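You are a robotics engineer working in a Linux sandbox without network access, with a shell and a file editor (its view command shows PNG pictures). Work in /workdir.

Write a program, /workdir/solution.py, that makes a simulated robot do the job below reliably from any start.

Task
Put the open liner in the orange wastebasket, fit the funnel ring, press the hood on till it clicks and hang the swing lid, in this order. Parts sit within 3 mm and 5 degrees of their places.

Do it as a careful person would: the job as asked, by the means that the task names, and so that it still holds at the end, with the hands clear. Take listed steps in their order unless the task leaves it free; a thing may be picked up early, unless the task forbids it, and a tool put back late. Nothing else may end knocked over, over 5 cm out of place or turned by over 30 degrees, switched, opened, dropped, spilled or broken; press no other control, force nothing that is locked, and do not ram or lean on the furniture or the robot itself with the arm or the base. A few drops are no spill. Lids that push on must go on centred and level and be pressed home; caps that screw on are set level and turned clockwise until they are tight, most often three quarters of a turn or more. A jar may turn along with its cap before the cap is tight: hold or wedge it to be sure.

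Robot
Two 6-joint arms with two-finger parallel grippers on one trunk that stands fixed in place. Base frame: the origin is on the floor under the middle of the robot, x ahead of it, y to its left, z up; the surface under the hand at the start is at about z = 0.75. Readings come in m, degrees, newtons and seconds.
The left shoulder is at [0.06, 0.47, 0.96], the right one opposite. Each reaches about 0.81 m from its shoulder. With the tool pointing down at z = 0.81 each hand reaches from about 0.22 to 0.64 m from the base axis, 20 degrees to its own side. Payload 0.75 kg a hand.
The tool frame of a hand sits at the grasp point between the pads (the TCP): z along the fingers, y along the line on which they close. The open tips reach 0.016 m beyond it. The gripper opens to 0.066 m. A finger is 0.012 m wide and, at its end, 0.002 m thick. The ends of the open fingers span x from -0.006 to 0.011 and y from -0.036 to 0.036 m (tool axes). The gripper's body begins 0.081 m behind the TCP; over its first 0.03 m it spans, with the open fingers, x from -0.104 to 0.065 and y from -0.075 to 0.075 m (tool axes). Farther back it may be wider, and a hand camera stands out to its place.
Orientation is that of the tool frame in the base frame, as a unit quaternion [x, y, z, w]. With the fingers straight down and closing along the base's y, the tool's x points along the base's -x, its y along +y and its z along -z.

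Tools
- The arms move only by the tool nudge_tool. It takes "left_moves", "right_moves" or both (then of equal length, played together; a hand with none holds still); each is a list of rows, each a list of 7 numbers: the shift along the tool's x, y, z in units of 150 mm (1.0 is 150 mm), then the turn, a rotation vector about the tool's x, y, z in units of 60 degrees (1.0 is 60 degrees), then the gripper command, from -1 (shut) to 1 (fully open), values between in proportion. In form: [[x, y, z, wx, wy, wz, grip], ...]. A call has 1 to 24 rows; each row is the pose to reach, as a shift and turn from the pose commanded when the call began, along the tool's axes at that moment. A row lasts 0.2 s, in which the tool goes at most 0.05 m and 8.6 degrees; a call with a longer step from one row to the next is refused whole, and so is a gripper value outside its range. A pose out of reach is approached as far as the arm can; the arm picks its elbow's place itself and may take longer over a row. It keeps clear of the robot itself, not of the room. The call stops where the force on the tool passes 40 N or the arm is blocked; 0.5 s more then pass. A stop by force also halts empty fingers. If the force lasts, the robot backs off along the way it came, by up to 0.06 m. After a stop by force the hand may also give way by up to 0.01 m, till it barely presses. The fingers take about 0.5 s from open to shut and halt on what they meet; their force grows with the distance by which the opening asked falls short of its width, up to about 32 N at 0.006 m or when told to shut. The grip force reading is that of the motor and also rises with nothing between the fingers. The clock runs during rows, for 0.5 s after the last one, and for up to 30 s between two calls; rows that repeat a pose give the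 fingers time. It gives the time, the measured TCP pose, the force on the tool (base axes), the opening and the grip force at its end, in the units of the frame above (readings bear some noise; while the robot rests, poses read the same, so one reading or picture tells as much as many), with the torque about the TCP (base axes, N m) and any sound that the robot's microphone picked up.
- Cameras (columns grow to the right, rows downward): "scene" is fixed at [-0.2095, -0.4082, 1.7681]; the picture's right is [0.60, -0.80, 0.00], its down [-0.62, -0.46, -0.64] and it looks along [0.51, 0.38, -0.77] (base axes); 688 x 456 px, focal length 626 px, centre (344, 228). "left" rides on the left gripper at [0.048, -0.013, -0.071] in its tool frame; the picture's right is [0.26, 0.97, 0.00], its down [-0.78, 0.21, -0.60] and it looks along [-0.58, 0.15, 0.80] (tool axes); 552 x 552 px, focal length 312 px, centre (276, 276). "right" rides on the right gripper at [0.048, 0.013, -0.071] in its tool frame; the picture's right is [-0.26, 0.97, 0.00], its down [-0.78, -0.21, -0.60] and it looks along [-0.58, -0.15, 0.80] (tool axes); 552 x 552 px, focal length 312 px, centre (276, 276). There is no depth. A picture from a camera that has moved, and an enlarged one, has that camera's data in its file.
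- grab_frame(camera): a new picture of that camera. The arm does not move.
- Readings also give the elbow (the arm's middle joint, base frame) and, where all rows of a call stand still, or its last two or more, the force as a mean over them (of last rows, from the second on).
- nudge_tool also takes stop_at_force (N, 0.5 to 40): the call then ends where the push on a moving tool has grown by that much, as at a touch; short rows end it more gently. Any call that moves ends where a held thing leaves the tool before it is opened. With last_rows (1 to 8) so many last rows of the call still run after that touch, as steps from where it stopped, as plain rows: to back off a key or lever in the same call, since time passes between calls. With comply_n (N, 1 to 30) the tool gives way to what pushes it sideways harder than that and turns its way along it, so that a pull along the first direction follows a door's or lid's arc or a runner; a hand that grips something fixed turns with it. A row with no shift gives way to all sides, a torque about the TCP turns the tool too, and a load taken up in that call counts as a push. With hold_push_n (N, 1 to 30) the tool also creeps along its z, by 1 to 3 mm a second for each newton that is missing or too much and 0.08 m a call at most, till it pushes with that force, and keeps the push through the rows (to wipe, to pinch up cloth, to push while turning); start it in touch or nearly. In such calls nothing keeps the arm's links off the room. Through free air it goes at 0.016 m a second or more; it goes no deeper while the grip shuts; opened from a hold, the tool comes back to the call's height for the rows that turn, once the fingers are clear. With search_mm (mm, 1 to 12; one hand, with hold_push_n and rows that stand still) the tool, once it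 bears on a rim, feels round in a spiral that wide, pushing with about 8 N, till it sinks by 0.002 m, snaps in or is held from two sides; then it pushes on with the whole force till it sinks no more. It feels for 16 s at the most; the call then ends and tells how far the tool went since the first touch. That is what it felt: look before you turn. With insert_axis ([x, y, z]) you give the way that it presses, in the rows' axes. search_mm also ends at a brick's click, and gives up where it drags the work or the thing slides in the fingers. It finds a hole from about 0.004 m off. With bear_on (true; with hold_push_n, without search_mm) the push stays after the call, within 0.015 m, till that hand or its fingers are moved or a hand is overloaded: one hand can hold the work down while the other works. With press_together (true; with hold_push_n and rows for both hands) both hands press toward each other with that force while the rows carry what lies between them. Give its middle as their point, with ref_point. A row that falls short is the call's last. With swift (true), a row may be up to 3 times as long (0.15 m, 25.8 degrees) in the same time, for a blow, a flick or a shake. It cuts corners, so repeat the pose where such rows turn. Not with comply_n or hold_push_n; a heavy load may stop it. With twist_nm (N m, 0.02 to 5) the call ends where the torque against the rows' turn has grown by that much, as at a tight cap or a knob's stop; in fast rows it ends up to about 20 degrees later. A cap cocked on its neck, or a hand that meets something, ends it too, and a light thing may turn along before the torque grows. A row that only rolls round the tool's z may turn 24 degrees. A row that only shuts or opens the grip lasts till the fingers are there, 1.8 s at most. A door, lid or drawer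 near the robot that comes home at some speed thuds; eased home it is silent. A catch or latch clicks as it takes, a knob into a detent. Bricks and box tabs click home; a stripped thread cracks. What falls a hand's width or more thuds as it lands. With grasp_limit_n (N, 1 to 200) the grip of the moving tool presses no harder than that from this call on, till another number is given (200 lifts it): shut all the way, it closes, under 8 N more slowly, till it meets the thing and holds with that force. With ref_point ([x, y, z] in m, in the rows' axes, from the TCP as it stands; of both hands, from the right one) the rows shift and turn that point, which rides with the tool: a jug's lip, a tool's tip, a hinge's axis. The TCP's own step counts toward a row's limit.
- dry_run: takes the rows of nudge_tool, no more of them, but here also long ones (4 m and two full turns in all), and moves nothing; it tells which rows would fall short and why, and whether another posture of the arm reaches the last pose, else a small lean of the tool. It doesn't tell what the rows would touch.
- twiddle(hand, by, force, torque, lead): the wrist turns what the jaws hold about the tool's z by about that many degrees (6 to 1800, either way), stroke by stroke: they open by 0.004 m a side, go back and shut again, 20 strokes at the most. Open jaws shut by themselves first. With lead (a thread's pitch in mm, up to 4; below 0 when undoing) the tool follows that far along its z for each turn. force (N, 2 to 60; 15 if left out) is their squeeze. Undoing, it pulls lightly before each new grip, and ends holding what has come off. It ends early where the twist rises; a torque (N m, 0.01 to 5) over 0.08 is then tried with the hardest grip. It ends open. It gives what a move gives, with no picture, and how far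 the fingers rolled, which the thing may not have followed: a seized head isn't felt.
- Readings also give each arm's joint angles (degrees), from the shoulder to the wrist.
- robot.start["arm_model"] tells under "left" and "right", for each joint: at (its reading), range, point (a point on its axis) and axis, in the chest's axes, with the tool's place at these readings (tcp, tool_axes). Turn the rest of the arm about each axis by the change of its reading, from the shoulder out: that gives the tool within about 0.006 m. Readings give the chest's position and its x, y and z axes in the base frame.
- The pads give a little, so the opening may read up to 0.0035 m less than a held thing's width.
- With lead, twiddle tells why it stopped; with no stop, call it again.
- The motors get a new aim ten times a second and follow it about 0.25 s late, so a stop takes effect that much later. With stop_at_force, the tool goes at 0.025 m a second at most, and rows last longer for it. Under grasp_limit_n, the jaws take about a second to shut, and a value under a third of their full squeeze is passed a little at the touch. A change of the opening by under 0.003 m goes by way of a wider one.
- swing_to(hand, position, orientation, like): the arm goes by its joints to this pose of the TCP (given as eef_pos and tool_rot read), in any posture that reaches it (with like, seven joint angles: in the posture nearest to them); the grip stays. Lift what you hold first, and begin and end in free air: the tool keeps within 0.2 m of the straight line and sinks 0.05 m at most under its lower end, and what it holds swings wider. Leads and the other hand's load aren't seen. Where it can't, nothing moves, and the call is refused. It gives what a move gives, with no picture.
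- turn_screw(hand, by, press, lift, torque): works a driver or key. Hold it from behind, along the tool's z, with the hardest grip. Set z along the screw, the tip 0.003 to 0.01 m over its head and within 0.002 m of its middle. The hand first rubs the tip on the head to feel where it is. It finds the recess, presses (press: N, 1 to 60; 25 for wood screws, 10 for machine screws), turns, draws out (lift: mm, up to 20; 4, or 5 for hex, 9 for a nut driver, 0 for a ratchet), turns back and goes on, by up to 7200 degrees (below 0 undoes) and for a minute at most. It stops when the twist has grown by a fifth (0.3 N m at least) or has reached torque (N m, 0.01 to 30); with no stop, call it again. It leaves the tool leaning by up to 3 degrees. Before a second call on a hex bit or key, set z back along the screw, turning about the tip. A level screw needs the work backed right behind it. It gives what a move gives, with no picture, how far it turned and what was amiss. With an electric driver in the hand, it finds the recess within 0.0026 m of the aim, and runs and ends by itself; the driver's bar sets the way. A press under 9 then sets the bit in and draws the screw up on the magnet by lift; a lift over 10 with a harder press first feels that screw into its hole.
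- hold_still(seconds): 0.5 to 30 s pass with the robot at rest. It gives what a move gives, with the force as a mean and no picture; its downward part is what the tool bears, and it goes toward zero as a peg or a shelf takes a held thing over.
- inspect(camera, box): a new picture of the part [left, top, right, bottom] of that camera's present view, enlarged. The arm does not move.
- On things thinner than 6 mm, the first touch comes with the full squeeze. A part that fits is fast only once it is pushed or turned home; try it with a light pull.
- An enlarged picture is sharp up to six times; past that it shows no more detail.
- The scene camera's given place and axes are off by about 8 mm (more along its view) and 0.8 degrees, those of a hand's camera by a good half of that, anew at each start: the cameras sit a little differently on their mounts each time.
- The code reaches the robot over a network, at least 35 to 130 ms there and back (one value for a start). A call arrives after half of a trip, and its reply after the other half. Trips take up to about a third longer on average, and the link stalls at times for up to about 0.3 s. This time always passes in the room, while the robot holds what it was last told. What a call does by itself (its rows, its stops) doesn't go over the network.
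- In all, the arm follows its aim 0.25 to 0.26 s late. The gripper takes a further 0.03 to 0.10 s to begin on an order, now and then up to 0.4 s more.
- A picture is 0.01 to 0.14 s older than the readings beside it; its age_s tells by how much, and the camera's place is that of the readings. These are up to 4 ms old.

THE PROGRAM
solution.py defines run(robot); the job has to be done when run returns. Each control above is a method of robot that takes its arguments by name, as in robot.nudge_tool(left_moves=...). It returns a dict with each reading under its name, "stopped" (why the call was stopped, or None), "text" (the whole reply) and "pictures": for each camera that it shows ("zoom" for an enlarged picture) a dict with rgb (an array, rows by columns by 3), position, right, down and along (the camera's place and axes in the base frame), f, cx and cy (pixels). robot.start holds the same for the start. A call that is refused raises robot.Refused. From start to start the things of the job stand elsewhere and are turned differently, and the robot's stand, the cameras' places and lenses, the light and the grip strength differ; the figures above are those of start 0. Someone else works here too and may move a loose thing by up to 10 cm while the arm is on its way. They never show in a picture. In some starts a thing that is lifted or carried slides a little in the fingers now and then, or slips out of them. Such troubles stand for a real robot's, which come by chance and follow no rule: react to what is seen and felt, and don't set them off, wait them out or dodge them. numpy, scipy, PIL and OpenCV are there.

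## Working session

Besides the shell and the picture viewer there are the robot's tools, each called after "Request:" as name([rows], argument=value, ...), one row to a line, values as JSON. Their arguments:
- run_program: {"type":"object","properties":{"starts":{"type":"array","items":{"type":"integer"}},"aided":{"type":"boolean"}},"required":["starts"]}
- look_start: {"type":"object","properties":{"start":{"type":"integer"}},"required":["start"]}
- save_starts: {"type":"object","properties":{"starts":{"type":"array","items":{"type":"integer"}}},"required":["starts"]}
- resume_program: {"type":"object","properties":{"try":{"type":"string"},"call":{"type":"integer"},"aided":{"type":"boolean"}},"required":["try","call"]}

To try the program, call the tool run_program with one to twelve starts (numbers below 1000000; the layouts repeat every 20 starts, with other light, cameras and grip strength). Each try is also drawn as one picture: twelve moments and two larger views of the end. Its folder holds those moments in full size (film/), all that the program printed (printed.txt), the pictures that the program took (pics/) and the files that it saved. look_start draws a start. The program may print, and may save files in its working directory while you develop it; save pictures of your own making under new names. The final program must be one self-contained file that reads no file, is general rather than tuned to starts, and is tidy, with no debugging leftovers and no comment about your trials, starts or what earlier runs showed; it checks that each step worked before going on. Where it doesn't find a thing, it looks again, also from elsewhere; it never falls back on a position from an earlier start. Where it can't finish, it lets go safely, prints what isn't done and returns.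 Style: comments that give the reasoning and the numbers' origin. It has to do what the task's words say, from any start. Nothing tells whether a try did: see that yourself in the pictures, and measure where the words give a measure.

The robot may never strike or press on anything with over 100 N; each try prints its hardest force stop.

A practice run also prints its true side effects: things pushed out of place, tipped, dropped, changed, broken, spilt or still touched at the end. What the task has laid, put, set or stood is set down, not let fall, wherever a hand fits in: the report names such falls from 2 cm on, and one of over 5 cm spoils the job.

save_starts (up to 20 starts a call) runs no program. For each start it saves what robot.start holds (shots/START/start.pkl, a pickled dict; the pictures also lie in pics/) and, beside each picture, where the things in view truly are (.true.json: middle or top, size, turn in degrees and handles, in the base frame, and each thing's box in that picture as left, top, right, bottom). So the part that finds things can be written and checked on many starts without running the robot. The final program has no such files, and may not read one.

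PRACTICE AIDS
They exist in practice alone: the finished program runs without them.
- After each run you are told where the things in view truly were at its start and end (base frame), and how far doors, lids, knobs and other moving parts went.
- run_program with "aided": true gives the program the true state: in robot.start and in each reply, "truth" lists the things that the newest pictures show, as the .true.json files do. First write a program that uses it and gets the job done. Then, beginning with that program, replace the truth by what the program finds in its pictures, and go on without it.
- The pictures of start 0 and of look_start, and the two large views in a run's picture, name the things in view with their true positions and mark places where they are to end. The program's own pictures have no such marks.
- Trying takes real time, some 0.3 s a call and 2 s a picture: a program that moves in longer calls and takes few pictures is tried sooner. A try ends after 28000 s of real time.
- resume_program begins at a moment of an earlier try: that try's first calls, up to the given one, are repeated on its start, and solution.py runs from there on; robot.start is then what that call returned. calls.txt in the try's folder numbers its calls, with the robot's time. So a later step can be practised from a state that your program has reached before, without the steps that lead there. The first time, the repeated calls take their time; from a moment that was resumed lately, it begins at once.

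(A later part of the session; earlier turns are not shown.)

```bash
cd /workdir && cat src/c_arm.py src/d_rig.py
```

```text
# ---------------------------------------------------------------- arms

class Linkage:
    """Kinematics of one arm, sized from robot.start["arm_model"].

    The six angles turn about z, y, y, z, y, z of an arm that points straight up at zero.
    """

    def __init__(self, start, hand):
        model = start["arm_model"][hand]
        chest = from_axes(*start["chest axes"], start["chest position"])
        joints = [0, 1, 3, 4, 5, 6]  # the model's third joint is a dummy without travel
        _, shoulder, elbow, _, wrist, _ = np.array(model["point"])[joints]
        self.base = chest @ shift(*shoulder)
        self.upper, self.fore, self.palm = np.linalg.norm(
            np.diff([shoulder, elbow, wrist, model["tcp"]], axis=0), axis=1)
        # The upper arm is cranked forward; the left arm counts its three rolls the other way.
        self.crank = np.arccos(unit(elbow - shoulder)[2]) - model["at"][1] * DEG
        mirror = np.sign(model["axis"][0][2])
        self.limits = np.sort(np.array(model["range"])[joints].T * (mirror, 1, 1, mirror, 1, mirror), 0) * DEG

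    def frames(self, angles):
        """Frames after each of the six joints; the last one is the tool's."""
        a = angles
        steps = (spin(z=a[0]), spin(y=a[1]),
                 pose(self.upper * np.array([np.sin(self.crank), 0, np.cos(self.crank)]), (0, a[2], 0)),
                 spin(z=a[3]), pose((0, 0, self.fore), (0, a[4], 0)), pose((0, 0, self.palm), (0, 0, a[5])))
        return list(itertools.accumulate(steps, np.matmul, initial=self.base))[1:]

    def tool(self, angles):
        return self.frames(angles)[-1]

    def levers(self, angles):
        """The lever that a downward force at the tool has on each joint."""
        frames = self.frames(angles)
        return np.array([frame[:3, axis] @ np.cross((frames[5] - frame)[:3, 3], (0, 0, -1))
                         for frame, axis in zip(frames, (2, 1, 1, 2, 1, 2))])

    def angles(self, tool):
        """Joint angles with the elbow up and the wrist bent down, or None out of reach."""
        tool = inverse(self.base) @ tool
        x, y, z = tool[:3, 3] - self.palm * tool[:3, 2]
        bend = (x * x + y * y + z * z - self.upper ** 2 - self.fore ** 2) / (2 * self.upper * self.fore)
        if abs(bend) > 1.01:
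            return None
        bend = np.arccos(np.clip(bend, -1, 1))
        waist = np.arctan2(y, x)
        lean = np.arctan2(np.hypot(x, y), z) - np.arctan2(self.fore * np.sin(bend), self.upper + self.fore * np.cos(bend))
        wrist = (spin(y=-lean - bend) @ spin(z=-waist) @ tool)[:3, :3]
        return np.array([waist, lean - self.crank, bend + self.crank, np.arctan2(wrist[1, 2], wrist[0, 2]),
                         np.arccos(np.clip(wrist[2, 2], -1, 1)), np.arctan2(wrist[2, 1], -wrist[2, 0])])

    def solve(self, tool):
        """As angles, but None also near a joint's limit, the stretched arm or the robot's body."""
        angles = self.angles(tool)
        if angles is None or angles[2] < self.crank + 12 * DEG or angles[4] < 15 * DEG:
            return None
        # The robot keeps its hands off its platform and its arms' feet; dry runs showed by how much.
        x, y, z = apply(tool, HULL).T
        if (((x < 0.195) & (z < 0.835)) | ((np.hypot(x - self.base[0, 3], y - self.base[1, 3]) < 0.11) & (z < 1))).any():
            return None
        return angles if ((angles > self.limits[0] + 7 * DEG) & (angles < self.limits[1] - 7 * DEG)).all() else None


class Trouble(Exception):
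    """A step did not work out; the text says how."""


# The joints are soft and have friction. Measured: each gives by SAG for a metre of lever, and
# slides only while its command leads by LEAD, plus LEAD_BY_LEVER for a metre of lever.
SAG = np.array([0, 2.05, 1.43, 1.6, 1.6, 0]) * DEG
LEAD = np.array([0.28, 0, 0.2, 0.2, 0.18, 0.35]) * DEG
LEAD_BY_LEVER = np.array([0, 1.45, 1.1, 0, 0, 0]) * DEG
FULL_OPENING = 0.066
DOWN = spin(y=np.pi)  # fingers down, closing along y
PARKING = (0.24, 0.45, 1.14)  # high, and ahead of the shoulder (left hand; mirrored for the right)


class Hand:
    """One arm. All poses here are true ones: the readings are corrected by `error`."""

    def __init__(self, rig, name):
        self.rig, self.name = rig, name
        self.side = 1 if name == "left" else -1
        self.linkage = Linkage(rig.reading, name)
        self.error = np.zeros(6)  # true minus read joint angles, learnt from the pictures
        self.aim = self.read()  # joint angles last asked for
        self.bias, self.drag = np.zeros(6), np.zeros(6)  # sag and friction beyond the model, here and now
        self.opening = FULL_OPENING  # opening last commanded
        self.caution = 1  # weight of firmness and clearance in the choice of grips; it grows with each mishap
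        self.mount, self.mount_quality = camera_mount(name, rig.reading["pictures"][name])

    def as_read(self):
        reading = self.rig.reading
        return pose(reading[self.name + "_eef_pos"], Rotation.from_quat(reading[self.name + "_tool_rot"]).as_rotvec())

    def read(self):
        return self.linkage.angles(self.as_read())

    def tool(self):
        return self.linkage.tool(self.read() + self.error)

    def width(self):
        return self.rig.reading[self.name + "_gripper_width"]

    def looking(self, eye, target, up):
        """Tool pose that puts the camera at eye, with the target 18 degrees above the picture's
        middle, where the fingers do not hide it."""
        along = unit(np.subtract(target, eye))
        right = unit(np.cross(along, up))
        return from_axes(right, np.cross(along, right), along, eye) @ spin(x=-18 * DEG) @ inverse(self.mount)

    def angles_for(self, tool):
        angles = self.linkage.angles(tool)
        if angles is None:
            raise Trouble(f"a pose is out of the {self.name} hand's reach")
        return angles - self.error

    def sag(self, angles):
        return SAG * self.linkage.levers(angles)

    def rows(self, path):
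        """Rows for nudge_tool that lead through these joint angles, with the sag made good."""
        origin, *tools = (self.linkage.tool(angles - self.sag(angles)) for angles in (self.aim, *path))
        return [[*map(float, offset(origin, tool) / np.repeat([0.15, 60 * DEG], 3)),
                 2 * float(self.opening) / FULL_OPENING - 1] for tool in tools]

    def play(self, path, **options):
        for k in range(0, len(path), 24):
            self.rig.send({self: path[k:k + 24]}, **options)

    def timed(self, corners, pace):
        """Joint angles for each 0.2 s along the corners, at pace times 0.15 m and 35 degrees a second."""
        path = np.concatenate([corners[:1]] + [np.linspace(a, b, 9)[1:] for a, b in zip(corners, corners[1:])])
        tools = [self.linkage.tool(angles) for angles in path]
        steps = np.array([offset(a, b) for a, b in zip(tools, tools[1:])]).reshape(-1, 2, 3)
        clock = np.r_[0, np.cumsum((np.linalg.norm(steps, axis=2) / (0.03, 7 * DEG)).max(1) / pace + 1e-6)]
        ticks = np.linspace(0, clock[-1], int(clock[-1]) + 2)[1:]
        return np.array([np.interp(ticks, clock, joint) for joint in path.T]).T

    def move(self, waypoints, pace=1.0):
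        self.play(self.timed([self.aim, *waypoints], pace))

    def go(self, tool, pace=1.0):
        self.move([self.angles_for(tool)], pace)

    def glide(self, tool, pace=0.5):
        """As go, but in a straight line."""
        start = self.tool()
        self.move([self.angles_for(moved(start, offset(start, tool) * share))
                   for share in (0.25, 0.5, 0.75, 1)], pace)

    def drawn_back(self, tool):
        """The waypoint over a pose, and nearer to the shoulder, by which the hand comes and goes, if it is in reach."""
        homeward = 0.03 * unit((self.linkage.base - tool)[:2, 3])
        ways = [self.linkage.solve(shift(*homeward, up) @ tool) for up in (0.11, 0.07, 0.04)]
        return [angles - self.error for angles in ways if angles is not None][:1]

    def park(self):
        parking = self.angles_for(shift(*np.multiply(PARKING, (1, self.side, 1))) @ DOWN)
        if np.abs(parking - self.aim)[:5].max() > 3 * DEG:
            low = self.tool()[2, 3] < 1.08
            self.move(self.drawn_back(self.tool()) * int(low) + [np.r_[parking[:5], self.aim[5]]])
        # Rows count from the robot's last command, which a stop leaves unknown. Free air tells it.
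        if np.abs(self.aim - self.read()).max() > 1.5 * DEG:
            print("  resync", (self.aim - self.read()) / DEG)  #D
            self.aim = self.read()
        self.bias, self.drag = np.zeros(6), np.zeros(6)

    def retreat(self):
        """Parks from wherever a mishap has left the hand."""
        if self.tool()[2, 3] < 0.96:
            self.glide(self.tool() @ shift(z=-0.035), 0.2)
        self.park()

    def visit(self, tool):
        """Goes to a pose by way of the parking place, where the wide hand has room to roll."""
        self.park()
        goal = self.angles_for(tool)
        self.move([np.r_[self.aim[:5], goal[5]]], 1.2)
        self.move(self.drawn_back(tool) + [goal])

    def grip(self, opening, **options):
        self.opening = opening
        self.play([self.aim] * 4, **options)

    def step(self, goal, pace, free):
        """A precise move to joint angles, good to about 1 mm. The command leads each joint by what
        its friction takes, and lets off at the end, or the joint would creep on.

        What a move through free air misses by goes half into the next one's lead.
        """
        here = self.read()
        course = np.sign(goal - here) * (np.abs(goal - here) > 0.08 * DEG)
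        lead = self.bias + course * (LEAD + LEAD_BY_LEVER * np.abs(self.linkage.levers(goal)) + self.drag)
        path = [here, *self.timed([here, goal], pace), goal, goal, goal]
        self.play([angles + lead for angles in path] + [goal + self.bias])
        if free:
            miss = np.clip(goal - self.read(), -0.6 * DEG, 0.6 * DEG) * (np.abs(goal - here) > 0.25 * DEG) / 4
            self.bias, self.drag = self.bias + miss, self.drag + course * miss

    def follow(self, tool, pace=0.1, free=False):
        """Goes precisely along a straight line, in steps of 25 mm at most."""
        start = self.tool()
        way = offset(start, tool)
        for share in np.linspace(0, 1, int(np.linalg.norm(way[:3]) / 0.025) + 2)[1:]:
            self.step(self.angles_for(moved(start, way * share)), pace, free)

    def land(self, tool, pace=0.2):
        """As follow, through free air, with up to three more steps to get within 0.8 mm sideways."""
        for _ in range(4):
            self.follow(tool, pace, free=True)
            if np.linalg.norm((self.tool() - tool)[:3, 3] * (1, 1, 0.5)) < 0.8 * MM:
                break


# ---------------------------------------------------------------- seeing with the hands

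WORK_AREA = ((0.14, 0.7), (-0.77, 0.63))
# Camera places and the points looked at (left hand; mirrored for the right) for searching the
# table: high, and on the robot's side of the clutter at the back.
LOOKOUTS = [((0.25, 0.42, 1.24), (0.38, 0.4, 0.76)), ((0.25, 0.22, 1.24), (0.4, 0.16, 0.78)),
            ((0.32, 0.1, 1.2), (0.44, -0.02, 0.83)), ((0.38, 0.3, 1.24), (0.5, 0.25, 0.78)),
            ((0.18, 0.3, 1.2), (0.26, 0.2, 0.78)), ((0.36, 0.55, 1.22), (0.45, 0.58, 0.76))]
UNCALIBRATED = (0.01,) * 3 + (3 * DEG,) * 3
CALIBRATED = (4 * MM,) * 3 + (1.2 * DEG,) * 3


class Rig:
    """The robot, its hands and what is known about the parts' places."""

    def __init__(self, robot):
        self.robot, self.reading = robot, robot.start
        self.hands = [Hand(self, name) for name in HANDS]
        self.left, self.right = self.hands
        self.spots = []  # x, y and yaw of each place where a part has stood
        self.spot_of = {}  # part's name -> index of its present spot
        self.snapped = False  # whether the microphone has heard something snap home
        self.sightings = []  # (hand, read joint angles, index of the spot, part in the tool frame)

    def other(self, hand):
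        return self.right if hand is self.left else self.left

    def place(self, shape):
        x, y, yaw = self.spots[self.spot_of[shape.name]]
        return shift(x, y, TABLE) @ spin(z=yaw)

    def new_spot(self, shape, frame):
        """Notes that a part has come to stand elsewhere."""
        self.spot_of[shape.name] = len(self.spots)
        self.spots.append(np.r_[frame[:2, 3], heading(frame)])

    def send(self, paths, **options):
        """Moves one hand or both; paths gives the joint angles for each of their rows."""
        try:
            self.reading = self.robot.nudge_tool(
                **{hand.name + "_moves": hand.rows(path) for hand, path in paths.items()}, **options)
        except self.robot.Refused as refusal:
            raise Trouble(f"a move was refused ({refusal})") from None
        self.snapped |= "snap" in str(self.reading.get("heard"))
        short = any(np.abs(path[-1] - hand.read()).max() > 8 * DEG for hand, path in paths.items())
        for hand, path in paths.items():
            # After a stop, or a row that fell short, the robot's command is where the tool is.
            hand.aim = hand.read() + hand.sag(hand.read()) if self.reading["stopped"] or short else np.array(path[-1])
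            hand.caution += bool(self.reading["stopped"])
        if self.reading["stopped"] or short:
            raise Trouble(f"a move ended early ({self.reading['stopped'] or 'out of reach'})")

    def rest(self, seconds=0.5):
        self.reading = self.robot.hold_still(seconds=seconds)

    def picture(self, hand, around=None, radius=0.125):
        """A new picture of the hand's camera, enlarged to a ball around a point if one is given."""
        camera = hand.tool() @ hand.mount
        if around is None:
            data = self.robot.grab_frame(camera=hand.name)["pictures"][hand.name]
            if hand.mount_quality < 0.9 and hand.width() > FULL_OPENING - 0.6 * MM:
                hand.mount, hand.mount_quality = max(
                    (hand.mount, hand.mount_quality), camera_mount(hand.name, data), key=lambda m: m[1])
                camera = hand.tool() @ hand.mount
        else:
            lens = self.robot.start["pictures"][hand.name]
            size = len(lens["rgb"])
            x, y, z = apply(inverse(camera), around)
            half = int(np.clip(1.1 * lens["f"] * radius / z, 70, size / 2))
            u, v = np.clip(np.array([x, y]) * lens["f"] / z + size / 2, half, size - half).astype(int).tolist()
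            data = self.robot.inspect(camera=hand.name, box=[u - half, v - half, u + half, v + half])["pictures"]["zoom"]
        known = sum(sighting[0] is hand for sighting in self.sightings) > 2
        return Picture(data, Body(camera, CALIBRATED if known else UNCALIBRATED),
                       [apply(inverse(camera) @ h.tool(), gripper_surface(h.width())) for h in self.hands])

    def calibrate(self):
        """Fits the joints' errors and the spots to the sightings so far.

        Constant joint offsets explain the readings' error to about 1 mm and 0.3 degrees.
        """
        spread = np.tile([0.4, 0.8, 0.8, 2.5, 2.5, 2.5], 2) * DEG

        def misfit(values):
            errors, spots = values[:12].reshape(2, 6), values[12:].reshape(-1, 3)
            return np.concatenate([values[:12] / spread] + [
                offset(shift(*spots[number, :2], TABLE) @ spin(z=spots[number, 2]),
                       hand.linkage.tool(angles + errors[self.hands.index(hand)]) @ seen)
                / np.repeat([1.5 * MM, 0.6 * DEG], 3) for hand, angles, number, seen in self.sightings])

        values = np.concatenate([hand.error for hand in self.hands] + self.spots)
        for _ in range(2):
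            miss = misfit(values)
            weight = (1 + (miss / 2) ** 2) ** -0.25
            jacobian = np.array([misfit(values + 1e-6 * e) - miss for e in np.eye(len(values))]).T / 1e-6
            values = values - np.linalg.lstsq(jacobian * weight[:, None], miss * weight, rcond=1e-9)[0]
        self.left.error, self.right.error = values[:12].reshape(2, 6)
        self.spots = list(values[12:].reshape(-1, 3))

    def record(self, hand, picture, part):
        """Learns from a part that stands upright on the table; returns its pose as this hand sees it."""
        name, seen = part.shape.name, part.pose
        if name in self.spot_of:
            seen = same_way(seen, self.place(part.shape))
            step = offset(self.place(part.shape), seen)
        if (name not in self.spot_of or np.hypot(*step[:2]) > 3 * picture.camera.doubt[0]
                or abs(step[5]) > 3 * picture.camera.doubt[5]):
            self.new_spot(part.shape, seen)
        in_tool = hand.mount @ inverse(picture.camera.pose) @ seen
        self.sightings.append((hand, hand.read(), self.spot_of[name], in_tool))
        self.calibrate()
        picture.camera.pose = hand.tool() @ hand.mount
        print("  seen", hand.name, name, self.spot_of[name], fmt(offset(self.place(part.shape), hand.tool() @ in_tool)))  #D
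        return hand.tool() @ in_tool

    def search(self, hand, shapes, looks=1):
        """Looks from one lookout after the other, at least `looks`, till all shapes are found.

        Returns those that were not.
        """
        missing = list(shapes)
        self.other(hand).park()
        hand.park()
        for number, lookout in enumerate(LOOKOUTS):
            if not missing and number >= looks:
                break
            hand.opening = FULL_OPENING
            hand.go(hand.looking(*np.multiply(lookout, (1, hand.side, 1)), up=(-1, 0, 0)))
            picture = self.picture(hand)
            for shape in shapes:
                part = recognise(picture, shape, WORK_AREA, [self.place(shape)] if shape.name in self.spot_of else [])
                if part:
                    self.record(hand, picture, part)
                    missing = [other for other in missing if other is not shape]
        hand.park()
        return missing

    def relocate(self, hand, shape, picture):
        """Fits a part that should stand near its last place to the picture, and learns from that.

        Returns its pose as this hand sees it; the picture's camera is left to go with that pose.
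        """
        last, camera, fits = self.place(shape), picture.camera.pose, []
        for x, y in ((0, 0), (1, 0), (-1, 0), (0, 1), (0, -1)):
            picture.camera.pose, part = camera, Body(last @ shift(0.01 * x, 0.01 * y), STANDING, shape)
            fit([picture], [part])
            support, count = picture.support(part)
            print("  relocate %.2f/%d" % (support, count), fmt(offset(last, part.pose)))  #D
            fits.append((support * (count > 60), part, picture.camera.pose))
            if max(entry[0] for entry in fits) > (0.85 if len(fits) < 3 else 0.75):
                break
        support, part, picture.camera.pose = max(fits, key=lambda entry: entry[0])
        if support < 0.57 or np.abs(offset(last, part.pose)[:2]).max() > 0.025:
            raise Trouble(f"the {shape.name} is not where it was")
        return same_way(self.record(hand, picture, part), last)
```

```bash
cd /workdir && cat dev/t_skew.py; cat dev/exp_base.py; cat dev/dev.py; cat dev/s.sh dev/d.sh
```

```text
from lib import *
from multiprocessing import Pool
def stack_of(m):
    st=BASKET
    for n,f in m['fitted'].items(): st=st.joined(SH[n],f,n!='liner')
    return st
def run_fit(m,skew):
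    pics,_=scene(m,False); sh=SH[m['shape']]; st=stack_of(m); read=pics[-1].camera.pose; pics[-1].camera.pose=read@skew
    cams=[p.camera.pose for p in pics]; fits=[]; w=pics[:-1]
    for s in m['starts']:
        for p,c in zip(pics,cams): p.camera.pose=c
        b=part,stack=Body(s,ROUGHLY,sh),Body(m['prior'],m['doubt'],st); fit(pics,b)
        fits.append((agreement(w,part,b),agreement(w,stack,b),part.pose,stack.pose,inverse(read)@pics[-1].camera.pose,pics[-1].support(part,b)[0]))
        if any(f[0]>(0.76 if len(fits)<3 else 0.66) and f[1]>.55 for f in fits): break
    return len(fits),max(fits,key=lambda f:f[0]+f[1])
TN={'funnel ring':'funnel ring','hood':'basket hood','swing lid':'swing lid'}
def err(m,f):
    T={t['name']:t for t in m['truth'] or []}; t=T.get(TN[m['shape']]); b=T.get('orange wastebasket')
    if not(t and b): return np.zeros(3)
    d=spin(z=-b['yaw']*DEG)[:3,:3]@(np.array(t['centre'])-b['centre'])+(0,0,.075)
    if np.cos(heading(f[3])-b['yaw']*DEG)<0: d[:2]*=-1
    return (apply(inverse(f[3])@f[2],(0,0,SH[m['shape']].size[2]/2))-d)/MM
def one(run):
    out=[]; last=None
    for k,m in enumerate(meas(run)):
        if not m['held'] or m['shape']=='liner': last=None; continue
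        if last is None or last[0]!=m['shape']: last=(m['shape'],inverse(m['pics'][-1][1])@m['pics'][-1][3]); continue
        n0,a=run_fit(m,np.eye(4)); n1,b=run_fit(m,last[1]); last=(m['shape'],b[4])
        out.append('%s %2d %-5s | n%2d %.2f %.2f %.2f %s | n%2d %.2f %.2f %.2f %s'%(run[-3:],k,m['shape'][-4:],n0,a[0],a[1],a[5],err(m,a).round(1),n1,b[0],b[1],b[5],err(m,b).round(1)))
    return '\n'.join(out)
if __name__=='__main__':
    with Pool(2) as p:
        for l in p.imap(one,sys.argv[1:]): print(l)

import pickle as _pk, time
_print=print
def print(*a):
    t=' '.join(map(str,a)); open('diag.txt','a').write(t+'\n')
    if not t.startswith(' ') and not t.startswith('=='): _print(t)
class Log:
    """Development wrapper: records every call."""
    def __init__(s, robot):
        s._r = robot; s.start = robot.start; s.Refused = robot.Refused; s.log = [('start', {}, robot.start)]
    def __getattr__(s, name):
        def call(**kw):
            r = getattr(s._r, name)(**kw); s.log.append((name, kw, r))
            if r.get('heard') or r.get('stopped'): print('  !!', len(s.log)-1, name, r.get('heard'), r.get('stopped'))
            return r
        return call
    def save(s): _pk.dump(s.log, open('log.pkl', 'wb'))
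def toolT(s,h): return pose(s[h+'_eef_pos'],Rotation.from_quat(s[h+'_tool_rot']).as_rotvec())
_run = run
def run(robot):
    np.set_printoptions(suppress=True, linewidth=200)
    robot = Log(robot)
    try: main(robot)
    finally: robot.save(); _pk.dump(KEPT, open('meas.pkl','wb')); print('cpu', round(time.process_time()))
def fmt(v): return '[%s | %s]'%(' '.join('%.1f'%x for x in v[:3]/MM),' '.join('%.1f'%x for x in v[3:]/DEG))
def show(name,T): print(name, (T[:3,3]/MM).round(1), (Rotation.from_matrix(T[:3,:3]).as_euler('xyz')/DEG).round(1))
TN={'liner':'open liner','funnel ring':'funnel ring','hood':'basket hood','swing lid':'swing lid'}
def tru(r,shape):
    T={t['name']:t for t in r.get('truth',[])}; t=T.get(TN[shape.name]); b=T.get('orange wastebasket')
    if t and b:
        d=spin(z=-b['yaw']*DEG)[:3,:3]@(np.array(t['centre'])-b['centre'])/MM
        print('   TRUE',shape.name,d.round(1),'yaw',(t['yaw']-b['yaw']+90)%180-90 if 'yaw' in t else '','tilt',t.get('tilt',''),b['tilt'],t.get('top_z',''),'basket',b['centre'],b['yaw'])
def desc(p):
    if p is None: return 'NONE'
    W=spin(z=(p.pinch.closing-90)*DEG)[:3,0]
    return '%s %d,%d/%d l%2.0f t%4.0f c%.0f'%(p.hand.name[0],*p.pinch.point[:2],p.pinch.slant,np.arcsin(abs(p.grip[:3,2]@W))/DEG,999 if p.turn is None else p.turn/DEG,p.cost)
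KEPT=[]
def keep(job,shape,pictures,cameras,starts,doubt,frame,basket):
    KEPT.append(dict(shape=shape.name,pics=[(dict(rgb=p.rgb,f=p.focal,cx=p.centre[0]+.5,cy=p.centre[1]+.5),c,p.screens,p.camera.pose,p.camera.doubt) for p,c in zip(pictures,cameras)],
        starts=starts,doubt=doubt,prior=job.basket,frame=frame,basket=basket,fitted={s.name:f for s,f in job.fitted.items()},truth=job.rig.reading.get('truth'),call=len(job.rig.robot.log),
        tool=job.rig.other(job.observer).tool(),held=job.plan is not None))
import io as _io
STATES=[]
class _P(_pk.Pickler):
    def persistent_id(s,o):
        if isinstance(o,Log): return 'ROBOT'
        if isinstance(o,type) and globals().get(o.__name__) is o: return o.__name__
        if isinstance(o,Shape):
            for n in ('BASKET','LINER','RING','HOOD','LID'):
                if globals()[n] is o: return n
def checkpoint(job,label,args):
    b=_io.BytesIO(); _P(b).dump((job,args)); r=job.rig.robot
    k=len(r.log)-1+r.__dict__.get("base",0); STATES.append((k,label,b.getvalue())); print("  @",k,label)
def restore(robot,run,call,label=None):
    class U(_pk.Unpickler):
        def persistent_load(s,n): return robot if n=='ROBOT' else globals()[n]
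    robot.start=_pk.load(open('/workdir/runs/%s/states.pkl'%run,'rb'))[0]; _START.append(robot.start)
    return U(_io.BytesIO([b for c,l,b in _pk.load(open('/workdir/runs/%s/states.pkl'%run,'rb'))[1] if c==call and label in (None,l)][-1])).load()
def _wrap(name):
    f=getattr(Job,name)
    def g(s,*a): checkpoint(s,name,a); return f(s,*a)
    setattr(Job,name,g)
for _n in ('complete','pick','insert','release','inspect','press','take_stock'): _wrap(_n)
_run2=run
def run(robot):
    try: _run2(robot)
    finally: _pk.dump((_START[0] if _START else robot.start,STATES),open('states.pkl','wb'))
_START=[]
def resume(robot,*cands):
    def gap(c): return abs(float(open('/workdir/runs/%s/calls.txt'%c[0]).read().split('\n')[c[1]-1].split()[1])-robot.start['time_s'])
    c=min(cands,key=gap); print('resumed',c,'%.2f'%gap(c)); now=robot.start
    job,args=restore(robot,*c); robot.base=c[1]
    if 'left_eef_pos' in now: job.rig.reading=now
    return job,args
main = _run
#!/bin/bash
# s.sh RUN... : summary
for r in "$@"; do echo "#### $r"; grep -v 'seen \|relocate\|  post\|landed\|  @\|confirm\|  fit \|tint\|width' /workdir/runs/$r/diag.txt | awk '/in hand/{skip=1;next} /TRUE/{if(skip){skip=0;next}} /  miss/{n++;next} /  push/{skip=1;p=$0;next} {if(n){printf "(%d looks)",n;n=0}; if(p){print p;p=""}; print}' | sed 's/ basket \[0\.[0-9]*, .*//; s/  */ /g' | cut -c1-150; done
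#!/bin/bash
# d.sh RUN FROM TO : diagnostics between two headings
sed -n "/^== $2/,/^== ${3:-zzz}/p" /workdir/runs/$1/diag.txt | grep -v 'seen \|relocate\|confirm\|  post\|landed' | sed 's/ basket \[0\.[0-9]*, .*//; s/  */ /g' | cut -c1-170
```

```bash
cd /workdir && cat src/a_geometry.py
```

```text
import collections
import contextlib
import copy
import itertools

import cv2
import numpy as np
from scipy.spatial.transform import Rotation

MM = 0.001
DEG = np.pi / 180
TABLE = 0.75  # height of the work surface, from the robot's description
HANDS = ("left", "right")


# ---------------------------------------------------------------- rigid motions

def pose(position=(0, 0, 0), turn=(0, 0, 0)):
    """4 x 4 pose from a position and a rotation vector."""
    result = np.eye(4)
    result[:3, :3] = Rotation.from_rotvec(turn).as_matrix()
    result[:3, 3] = position
    return result


def shift(x=0.0, y=0.0, z=0.0):
    return pose((x, y, z))


def spin(x=0.0, y=0.0, z=0.0):
    return pose(turn=(x, y, z))


def inverse(frame):
    result = np.eye(4)
    result[:3, :3] = frame[:3, :3].T
    result[:3, 3] = -frame[:3, :3].T @ frame[:3, 3]
    return result


def apply(frame, points):
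    return np.asarray(points) @ frame[:3, :3].T + frame[:3, 3]


def offset(frame, other):
    """Shift and rotation vector that lead from frame to other, in the frame's axes."""
    step = inverse(frame) @ other
    return np.r_[step[:3, 3], Rotation.from_matrix(step[:3, :3]).as_rotvec()]


def moved(frame, step):
    """The reverse of offset."""
    return frame @ pose(step[:3], step[3:])


def from_axes(x, y, z, position):
    """Pose from axes that are rounded, hence not quite square to each other."""
    return pose(position, Rotation.from_matrix(np.c_[x, y, z]).as_rotvec())


def heading(frame):
    return np.arctan2(frame[1, 0], frame[0, 0])


def same_way(frame, like):
    """The pose, or its half turn (after which all parts look the same), whichever is nearer to like."""
    return frame if frame[:3, 0] @ like[:3, 0] > 0 else frame @ spin(z=np.pi)


def about(point, turn):
    """A turn by a rotation vector about a point."""
    return pose(point, turn) @ shift(*-np.asarray(point))


def unit(vectors):
    return vectors / np.maximum(np.linalg.norm(vectors, axis=-1, keepdims=True), 1e-12)


def dot(a, b):
    return (a * b).sum(-1)


# ---------------------------------------------------------------- shapes

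def outline(half_x, half_y, z, radius=0):
    """Level rectangle, with rounded corners if a radius is given."""
    points = []
    for k, (sx, sy) in enumerate(((1, 1), (-1, 1), (-1, -1), (1, -1))):
        for angle in np.linspace(k, k + 1, 5 if radius else 1) * np.pi / 2:
            points.append((sx * (half_x - radius) + radius * np.cos(angle),
                           sy * (half_y - radius) + radius * np.sin(angle), z))
    return points


def skin(*loops):
    """Triangles that join each closed loop to the next."""
    return [triangle for a, b in zip(loops, loops[1:]) for i in range(len(a))
            for triangle in ((a[i - 1], a[i], b[i]), (a[i - 1], b[i], b[i - 1]))]


def cap(loop):
    return [(loop[0], a, b) for a, b in zip(loop[1:], loop[2:])]


def slab(x0, x1, top, bottom):
    """Prism along x; top and bottom give the y >= 0 half of its symmetric section."""
    top, bottom = ([(-y, z) for y, z in half[::-1] if y > 0] + half for half in (top, bottom))
    ends = [[(x, y, z) for y, z in top + bottom[::-1]] for x in (x0, x1)]
    return skin(*ends) + [triangle for e in ends for i in range(len(top) - 1)
                          for triangle in cap([e[i], e[i + 1], e[-2 - i], e[-1 - i]])]


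def rod(x0, x1, z, radius):
    ends = [[(x, radius * np.cos(a), z + radius * np.sin(a))
             for a in np.arange(14) * np.pi / 7] for x in (x0, x1)]
    return skin(*ends) + cap(ends[1])


def behind(triangles, eye, points):
    """Which points have a triangle between them and the eye."""
    rays, corners = points - eye, triangles - eye
    sides = np.cross(corners, np.roll(corners, -1, 1))
    volume = dot(sides[:, 0], corners[:, 2])
    a, b, c = (rays @ (sides[:, k] * np.sign(volume)[:, None]).T for k in range(3))
    # A point's own faces must not count, so the last 0.4 mm of the ray are left out.
    reach = 1 - 0.4 * MM / np.linalg.norm(rays, axis=1, keepdims=True)
    return ((a > 0) & (b > 0) & (c > 0) & (np.abs(volume) < (a + b + c) * reach)).any(1)


class Shape:
    """A part's surface and points every 3 mm along its edges.

    The origin is the middle of the part's foot, x runs along its long side. `painted` are the
    faces that show the part's colour from above; `slack` is how far the real part may differ.
    The arguments are in mm.
    """

    def __init__(self, name, colour, triangles, painted=None, slack=0.6):
        self.name, self.colour, self.slack = name, colour, slack * MM
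        self.triangles, self.painted = np.array(triangles) * MM, np.array(painted or triangles) * MM
        self.size = np.abs(self.triangles).max((0, 1))
        wings = {}
        for triangle in self.triangles.round(7):
            for k in range(3):
                ends = tuple(sorted(map(tuple, (triangle[k - 2], triangle[k - 1]))))
                wings.setdefault(ends, []).append(triangle[k])
        samples = []
        for (a, b), tips in wings.items():
            a, span = np.array(a), np.subtract(b, a)
            along, tips = unit(span), np.array([tips[0], tips[-1]]) - a
            faces = unit(tips - np.outer(tips @ along, along))
            count = int(np.linalg.norm(span) / (3 * MM) + 0.5)
            if faces[0] @ faces[1] > -0.995:
                samples += [(a + span * (i + 0.5) / count, along, *faces) for i in range(count)]
        self.points, self.along, self.face_a, self.face_b = np.array(samples).transpose(1, 0, 2)
        # The facets of something rounded show as an edge only on the contour.
        self.sharp = dot(self.face_a, self.face_b) > -0.75
        self.tints = np.full(len(self.points), colour, object)

    def joined(self, other, frame, edges=True):
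        """The basket's shape with a part fixed on top, whose colour is then the one to look for.

        The basket hides what is under 0.13 m. A ring's edges are dropped once it is covered,
        since the hood may have pushed it.
        """
        both = copy.copy(self)
        both.colour, both.painted = other.colour, apply(frame, other.painted)
        both.painted = both.painted[both.painted[:, :, 2].min(1) > 0.13]
        both.triangles = np.concatenate([self.triangles, apply(frame, other.triangles)])
        both.size = np.abs(both.triangles).max((0, 1))
        added = {"points": apply(frame, other.points), "sharp": other.sharp, "tints": other.tints,
                 **{name: getattr(other, name) @ frame[:3, :3].T for name in ("along", "face_a", "face_b")}}
        old, new = self.tints != "white", (added["points"][:, 2] > 0.125) & edges
        for name, values in added.items():
            setattr(both, name, np.concatenate([getattr(self, name)[old], values[new]]))
        return both

    def visible(self, eye):
        """Indices of the edge points seen from eye, and which of them lie on a contour."""
        across = np.cross(self.along, self.points - eye)
        contour = dot(across, self.face_a) * dot(across, self.face_b) > 0
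        index = np.flatnonzero(contour | self.sharp)
        index = index[~behind(self.triangles, eye, self.points[index])]
        return index, contour[index]


def make_shapes():
    """The five parts. The sizes (mm) were measured by fitting these forms to enlarged pictures."""
    foot, floor = outline(67.6, 54.6, 0, 8), outline(65, 52.5, 4, 5)
    rim = [outline(73.85 + out, 61.35 + out, 148.7 + up, 7.4 + out)
           for out, up in 1.5 * np.array([(np.cos(a), np.sin(a)) for a in np.linspace(0, np.pi, 6)])]
    basket = cap(foot) + cap(floor) + skin(foot, *rim, floor)
    heel = [outline(60.5 - inset, 46.8 - inset, z, 3.5 - inset) for inset, z in ((2.5, 0), (0.7, 0.7), (0, 2.5))]
    mouth = outline(60.8, 47.5, 132, 3.5)
    liner = cap(heel[0]) + skin(*heel, mouth)
    section = [outline(*corner) for corner in (
        (75, 62.5, 25), (66.2, 53.7, 25), (66.2, 53.7, 22.5), (67.3, 54.8, 22.49),
        (44.5, 32.3, 0.8), (46.4, 34.4, 0), (69.3, 56.8, 22.5), (75, 62.5, 22.5))]
    ring, flange = skin(*section, section[0]), skin(*section[:2])
    section = [outline(*corner) for corner in (
        (79.2, 66.7, 0), (79.1, 66.6, 18), (59.2, 49.5, 18), (59.2, 49.5, 15.5),
        (76.5, 64, 15.5), (76.5, 64, 0))]
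    gable = [(3.1, 46.3), (3.11, 51), (7.8, 56.8), (55.5, 18.01)]
    hood = skin(*section, section[0])
    lid = (slab(-58.2, 58.2, [(0, 30.8), (46, 2.6)], [(0, 27), (44.8, 0)])
           + slab(-21.6, 21.6, [(2.7, 44.2)], [(2.7, 29)]))
    for side in (1, -1):
        hood += slab(side * 59.3, side * 64.2, gable, [(y, 18) for y, _ in gable])
        lid += rod(side * 58.2, side * 68, 28.9, 2.4)
    return (Shape("wastebasket", "orange", basket), Shape("liner", "black", liner, liner + cap(mouth), slack=1.6),
            Shape("funnel ring", "white", ring, flange), Shape("hood", "slate", hood),
            Shape("swing lid", "orange", lid))


BASKET, LINER, RING, HOOD, LID = make_shapes()
# The liner as seen from straight above: its mouth is wrinkled, but a patch on its floor shows sharply.
LINER_FLOOR = Shape("liner", "black", cap(outline(46, 33, 2, 5)), slack=1.6)
LINER_FLOOR.triangles, LINER_FLOOR.painted, LINER_FLOOR.size = LINER.triangles, LINER.painted, LINER.size

TIP = shift(3 * MM, 0, 16 * MM)  # middle of the fingers' end in the tool frame
# Points on the gripper's hull: the body as the robot's description gives it, fingers, camera and wrist.
HULL = np.array([(x, y, z) for x in (-0.104, -0.02, 0.065) for y in (-0.075, 0, 0.075) for z in (-0.081, -0.111)]
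                + [(x, y, -0.036) for x in (-0.023, 0.021) for y in (-0.045, 0.045)]
                + [(0.06, 0, -0.06), (0, 0, -0.16), (0, 0, -0.21)])
# More closely set points on what faces the work: the fingers' rail, the body and the camera's front.
UNDERSIDE = np.concatenate([np.linspace((x0, side * y, z0), (x1, side * y, z1), 8) for side in (-1, 0, 1) for x0, x1, y, z0, z1 in (
    (-34, 21, 75, -72, -72), (-104, -34, 30, -81, -81), (30, 66, 32, -84, -57))]) * MM
# A finger's outline as its own camera sees it, in the tool frame with y counted from the
# pad: the back, the end and the front edge. Triangulated from pictures at several openings.
FINGER_EDGES = np.array([[(15.4, 16.4, -18), (9.1, 2.1, 14)],
                         [(7.6, 0.4, 16), (-0.9, 0.4, 16)],
                         [(-3.1, 0.7, 11), (-15.6, 4.1, -25)]]) * MM


def gripper_surface(opening):
    """Triangles that wrap the fingers and the hand a little generously, in the tool frame."""
    def section(x0, x1, y0, y1, z):
        return [(x0, y0, z), (x1, y0, z), (x1, y1, z), (x0, y1, z)]

    finger = [section(-3.5, 10, -0.7, 3, 17.3), section(-15.5, 17, 0, 18.5, -18),
              section(-23, 21, 0, 32, -36), section(-34, 21, 0, 42, -72)]
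    finger = np.array(skin(*finger) + cap(finger[0])) + (0, opening / 2 / MM, 0)
    body = [section(-34, 21, -75, 75, -72), section(-45, 30, -75, 75, -115),
            section(-30, 30, -30, 30, -116), section(-30, 30, -30, 30, -220)]
    return np.concatenate([finger, finger * (1, -1, 1), skin(*body) + cap(body[0])]) * MM
```

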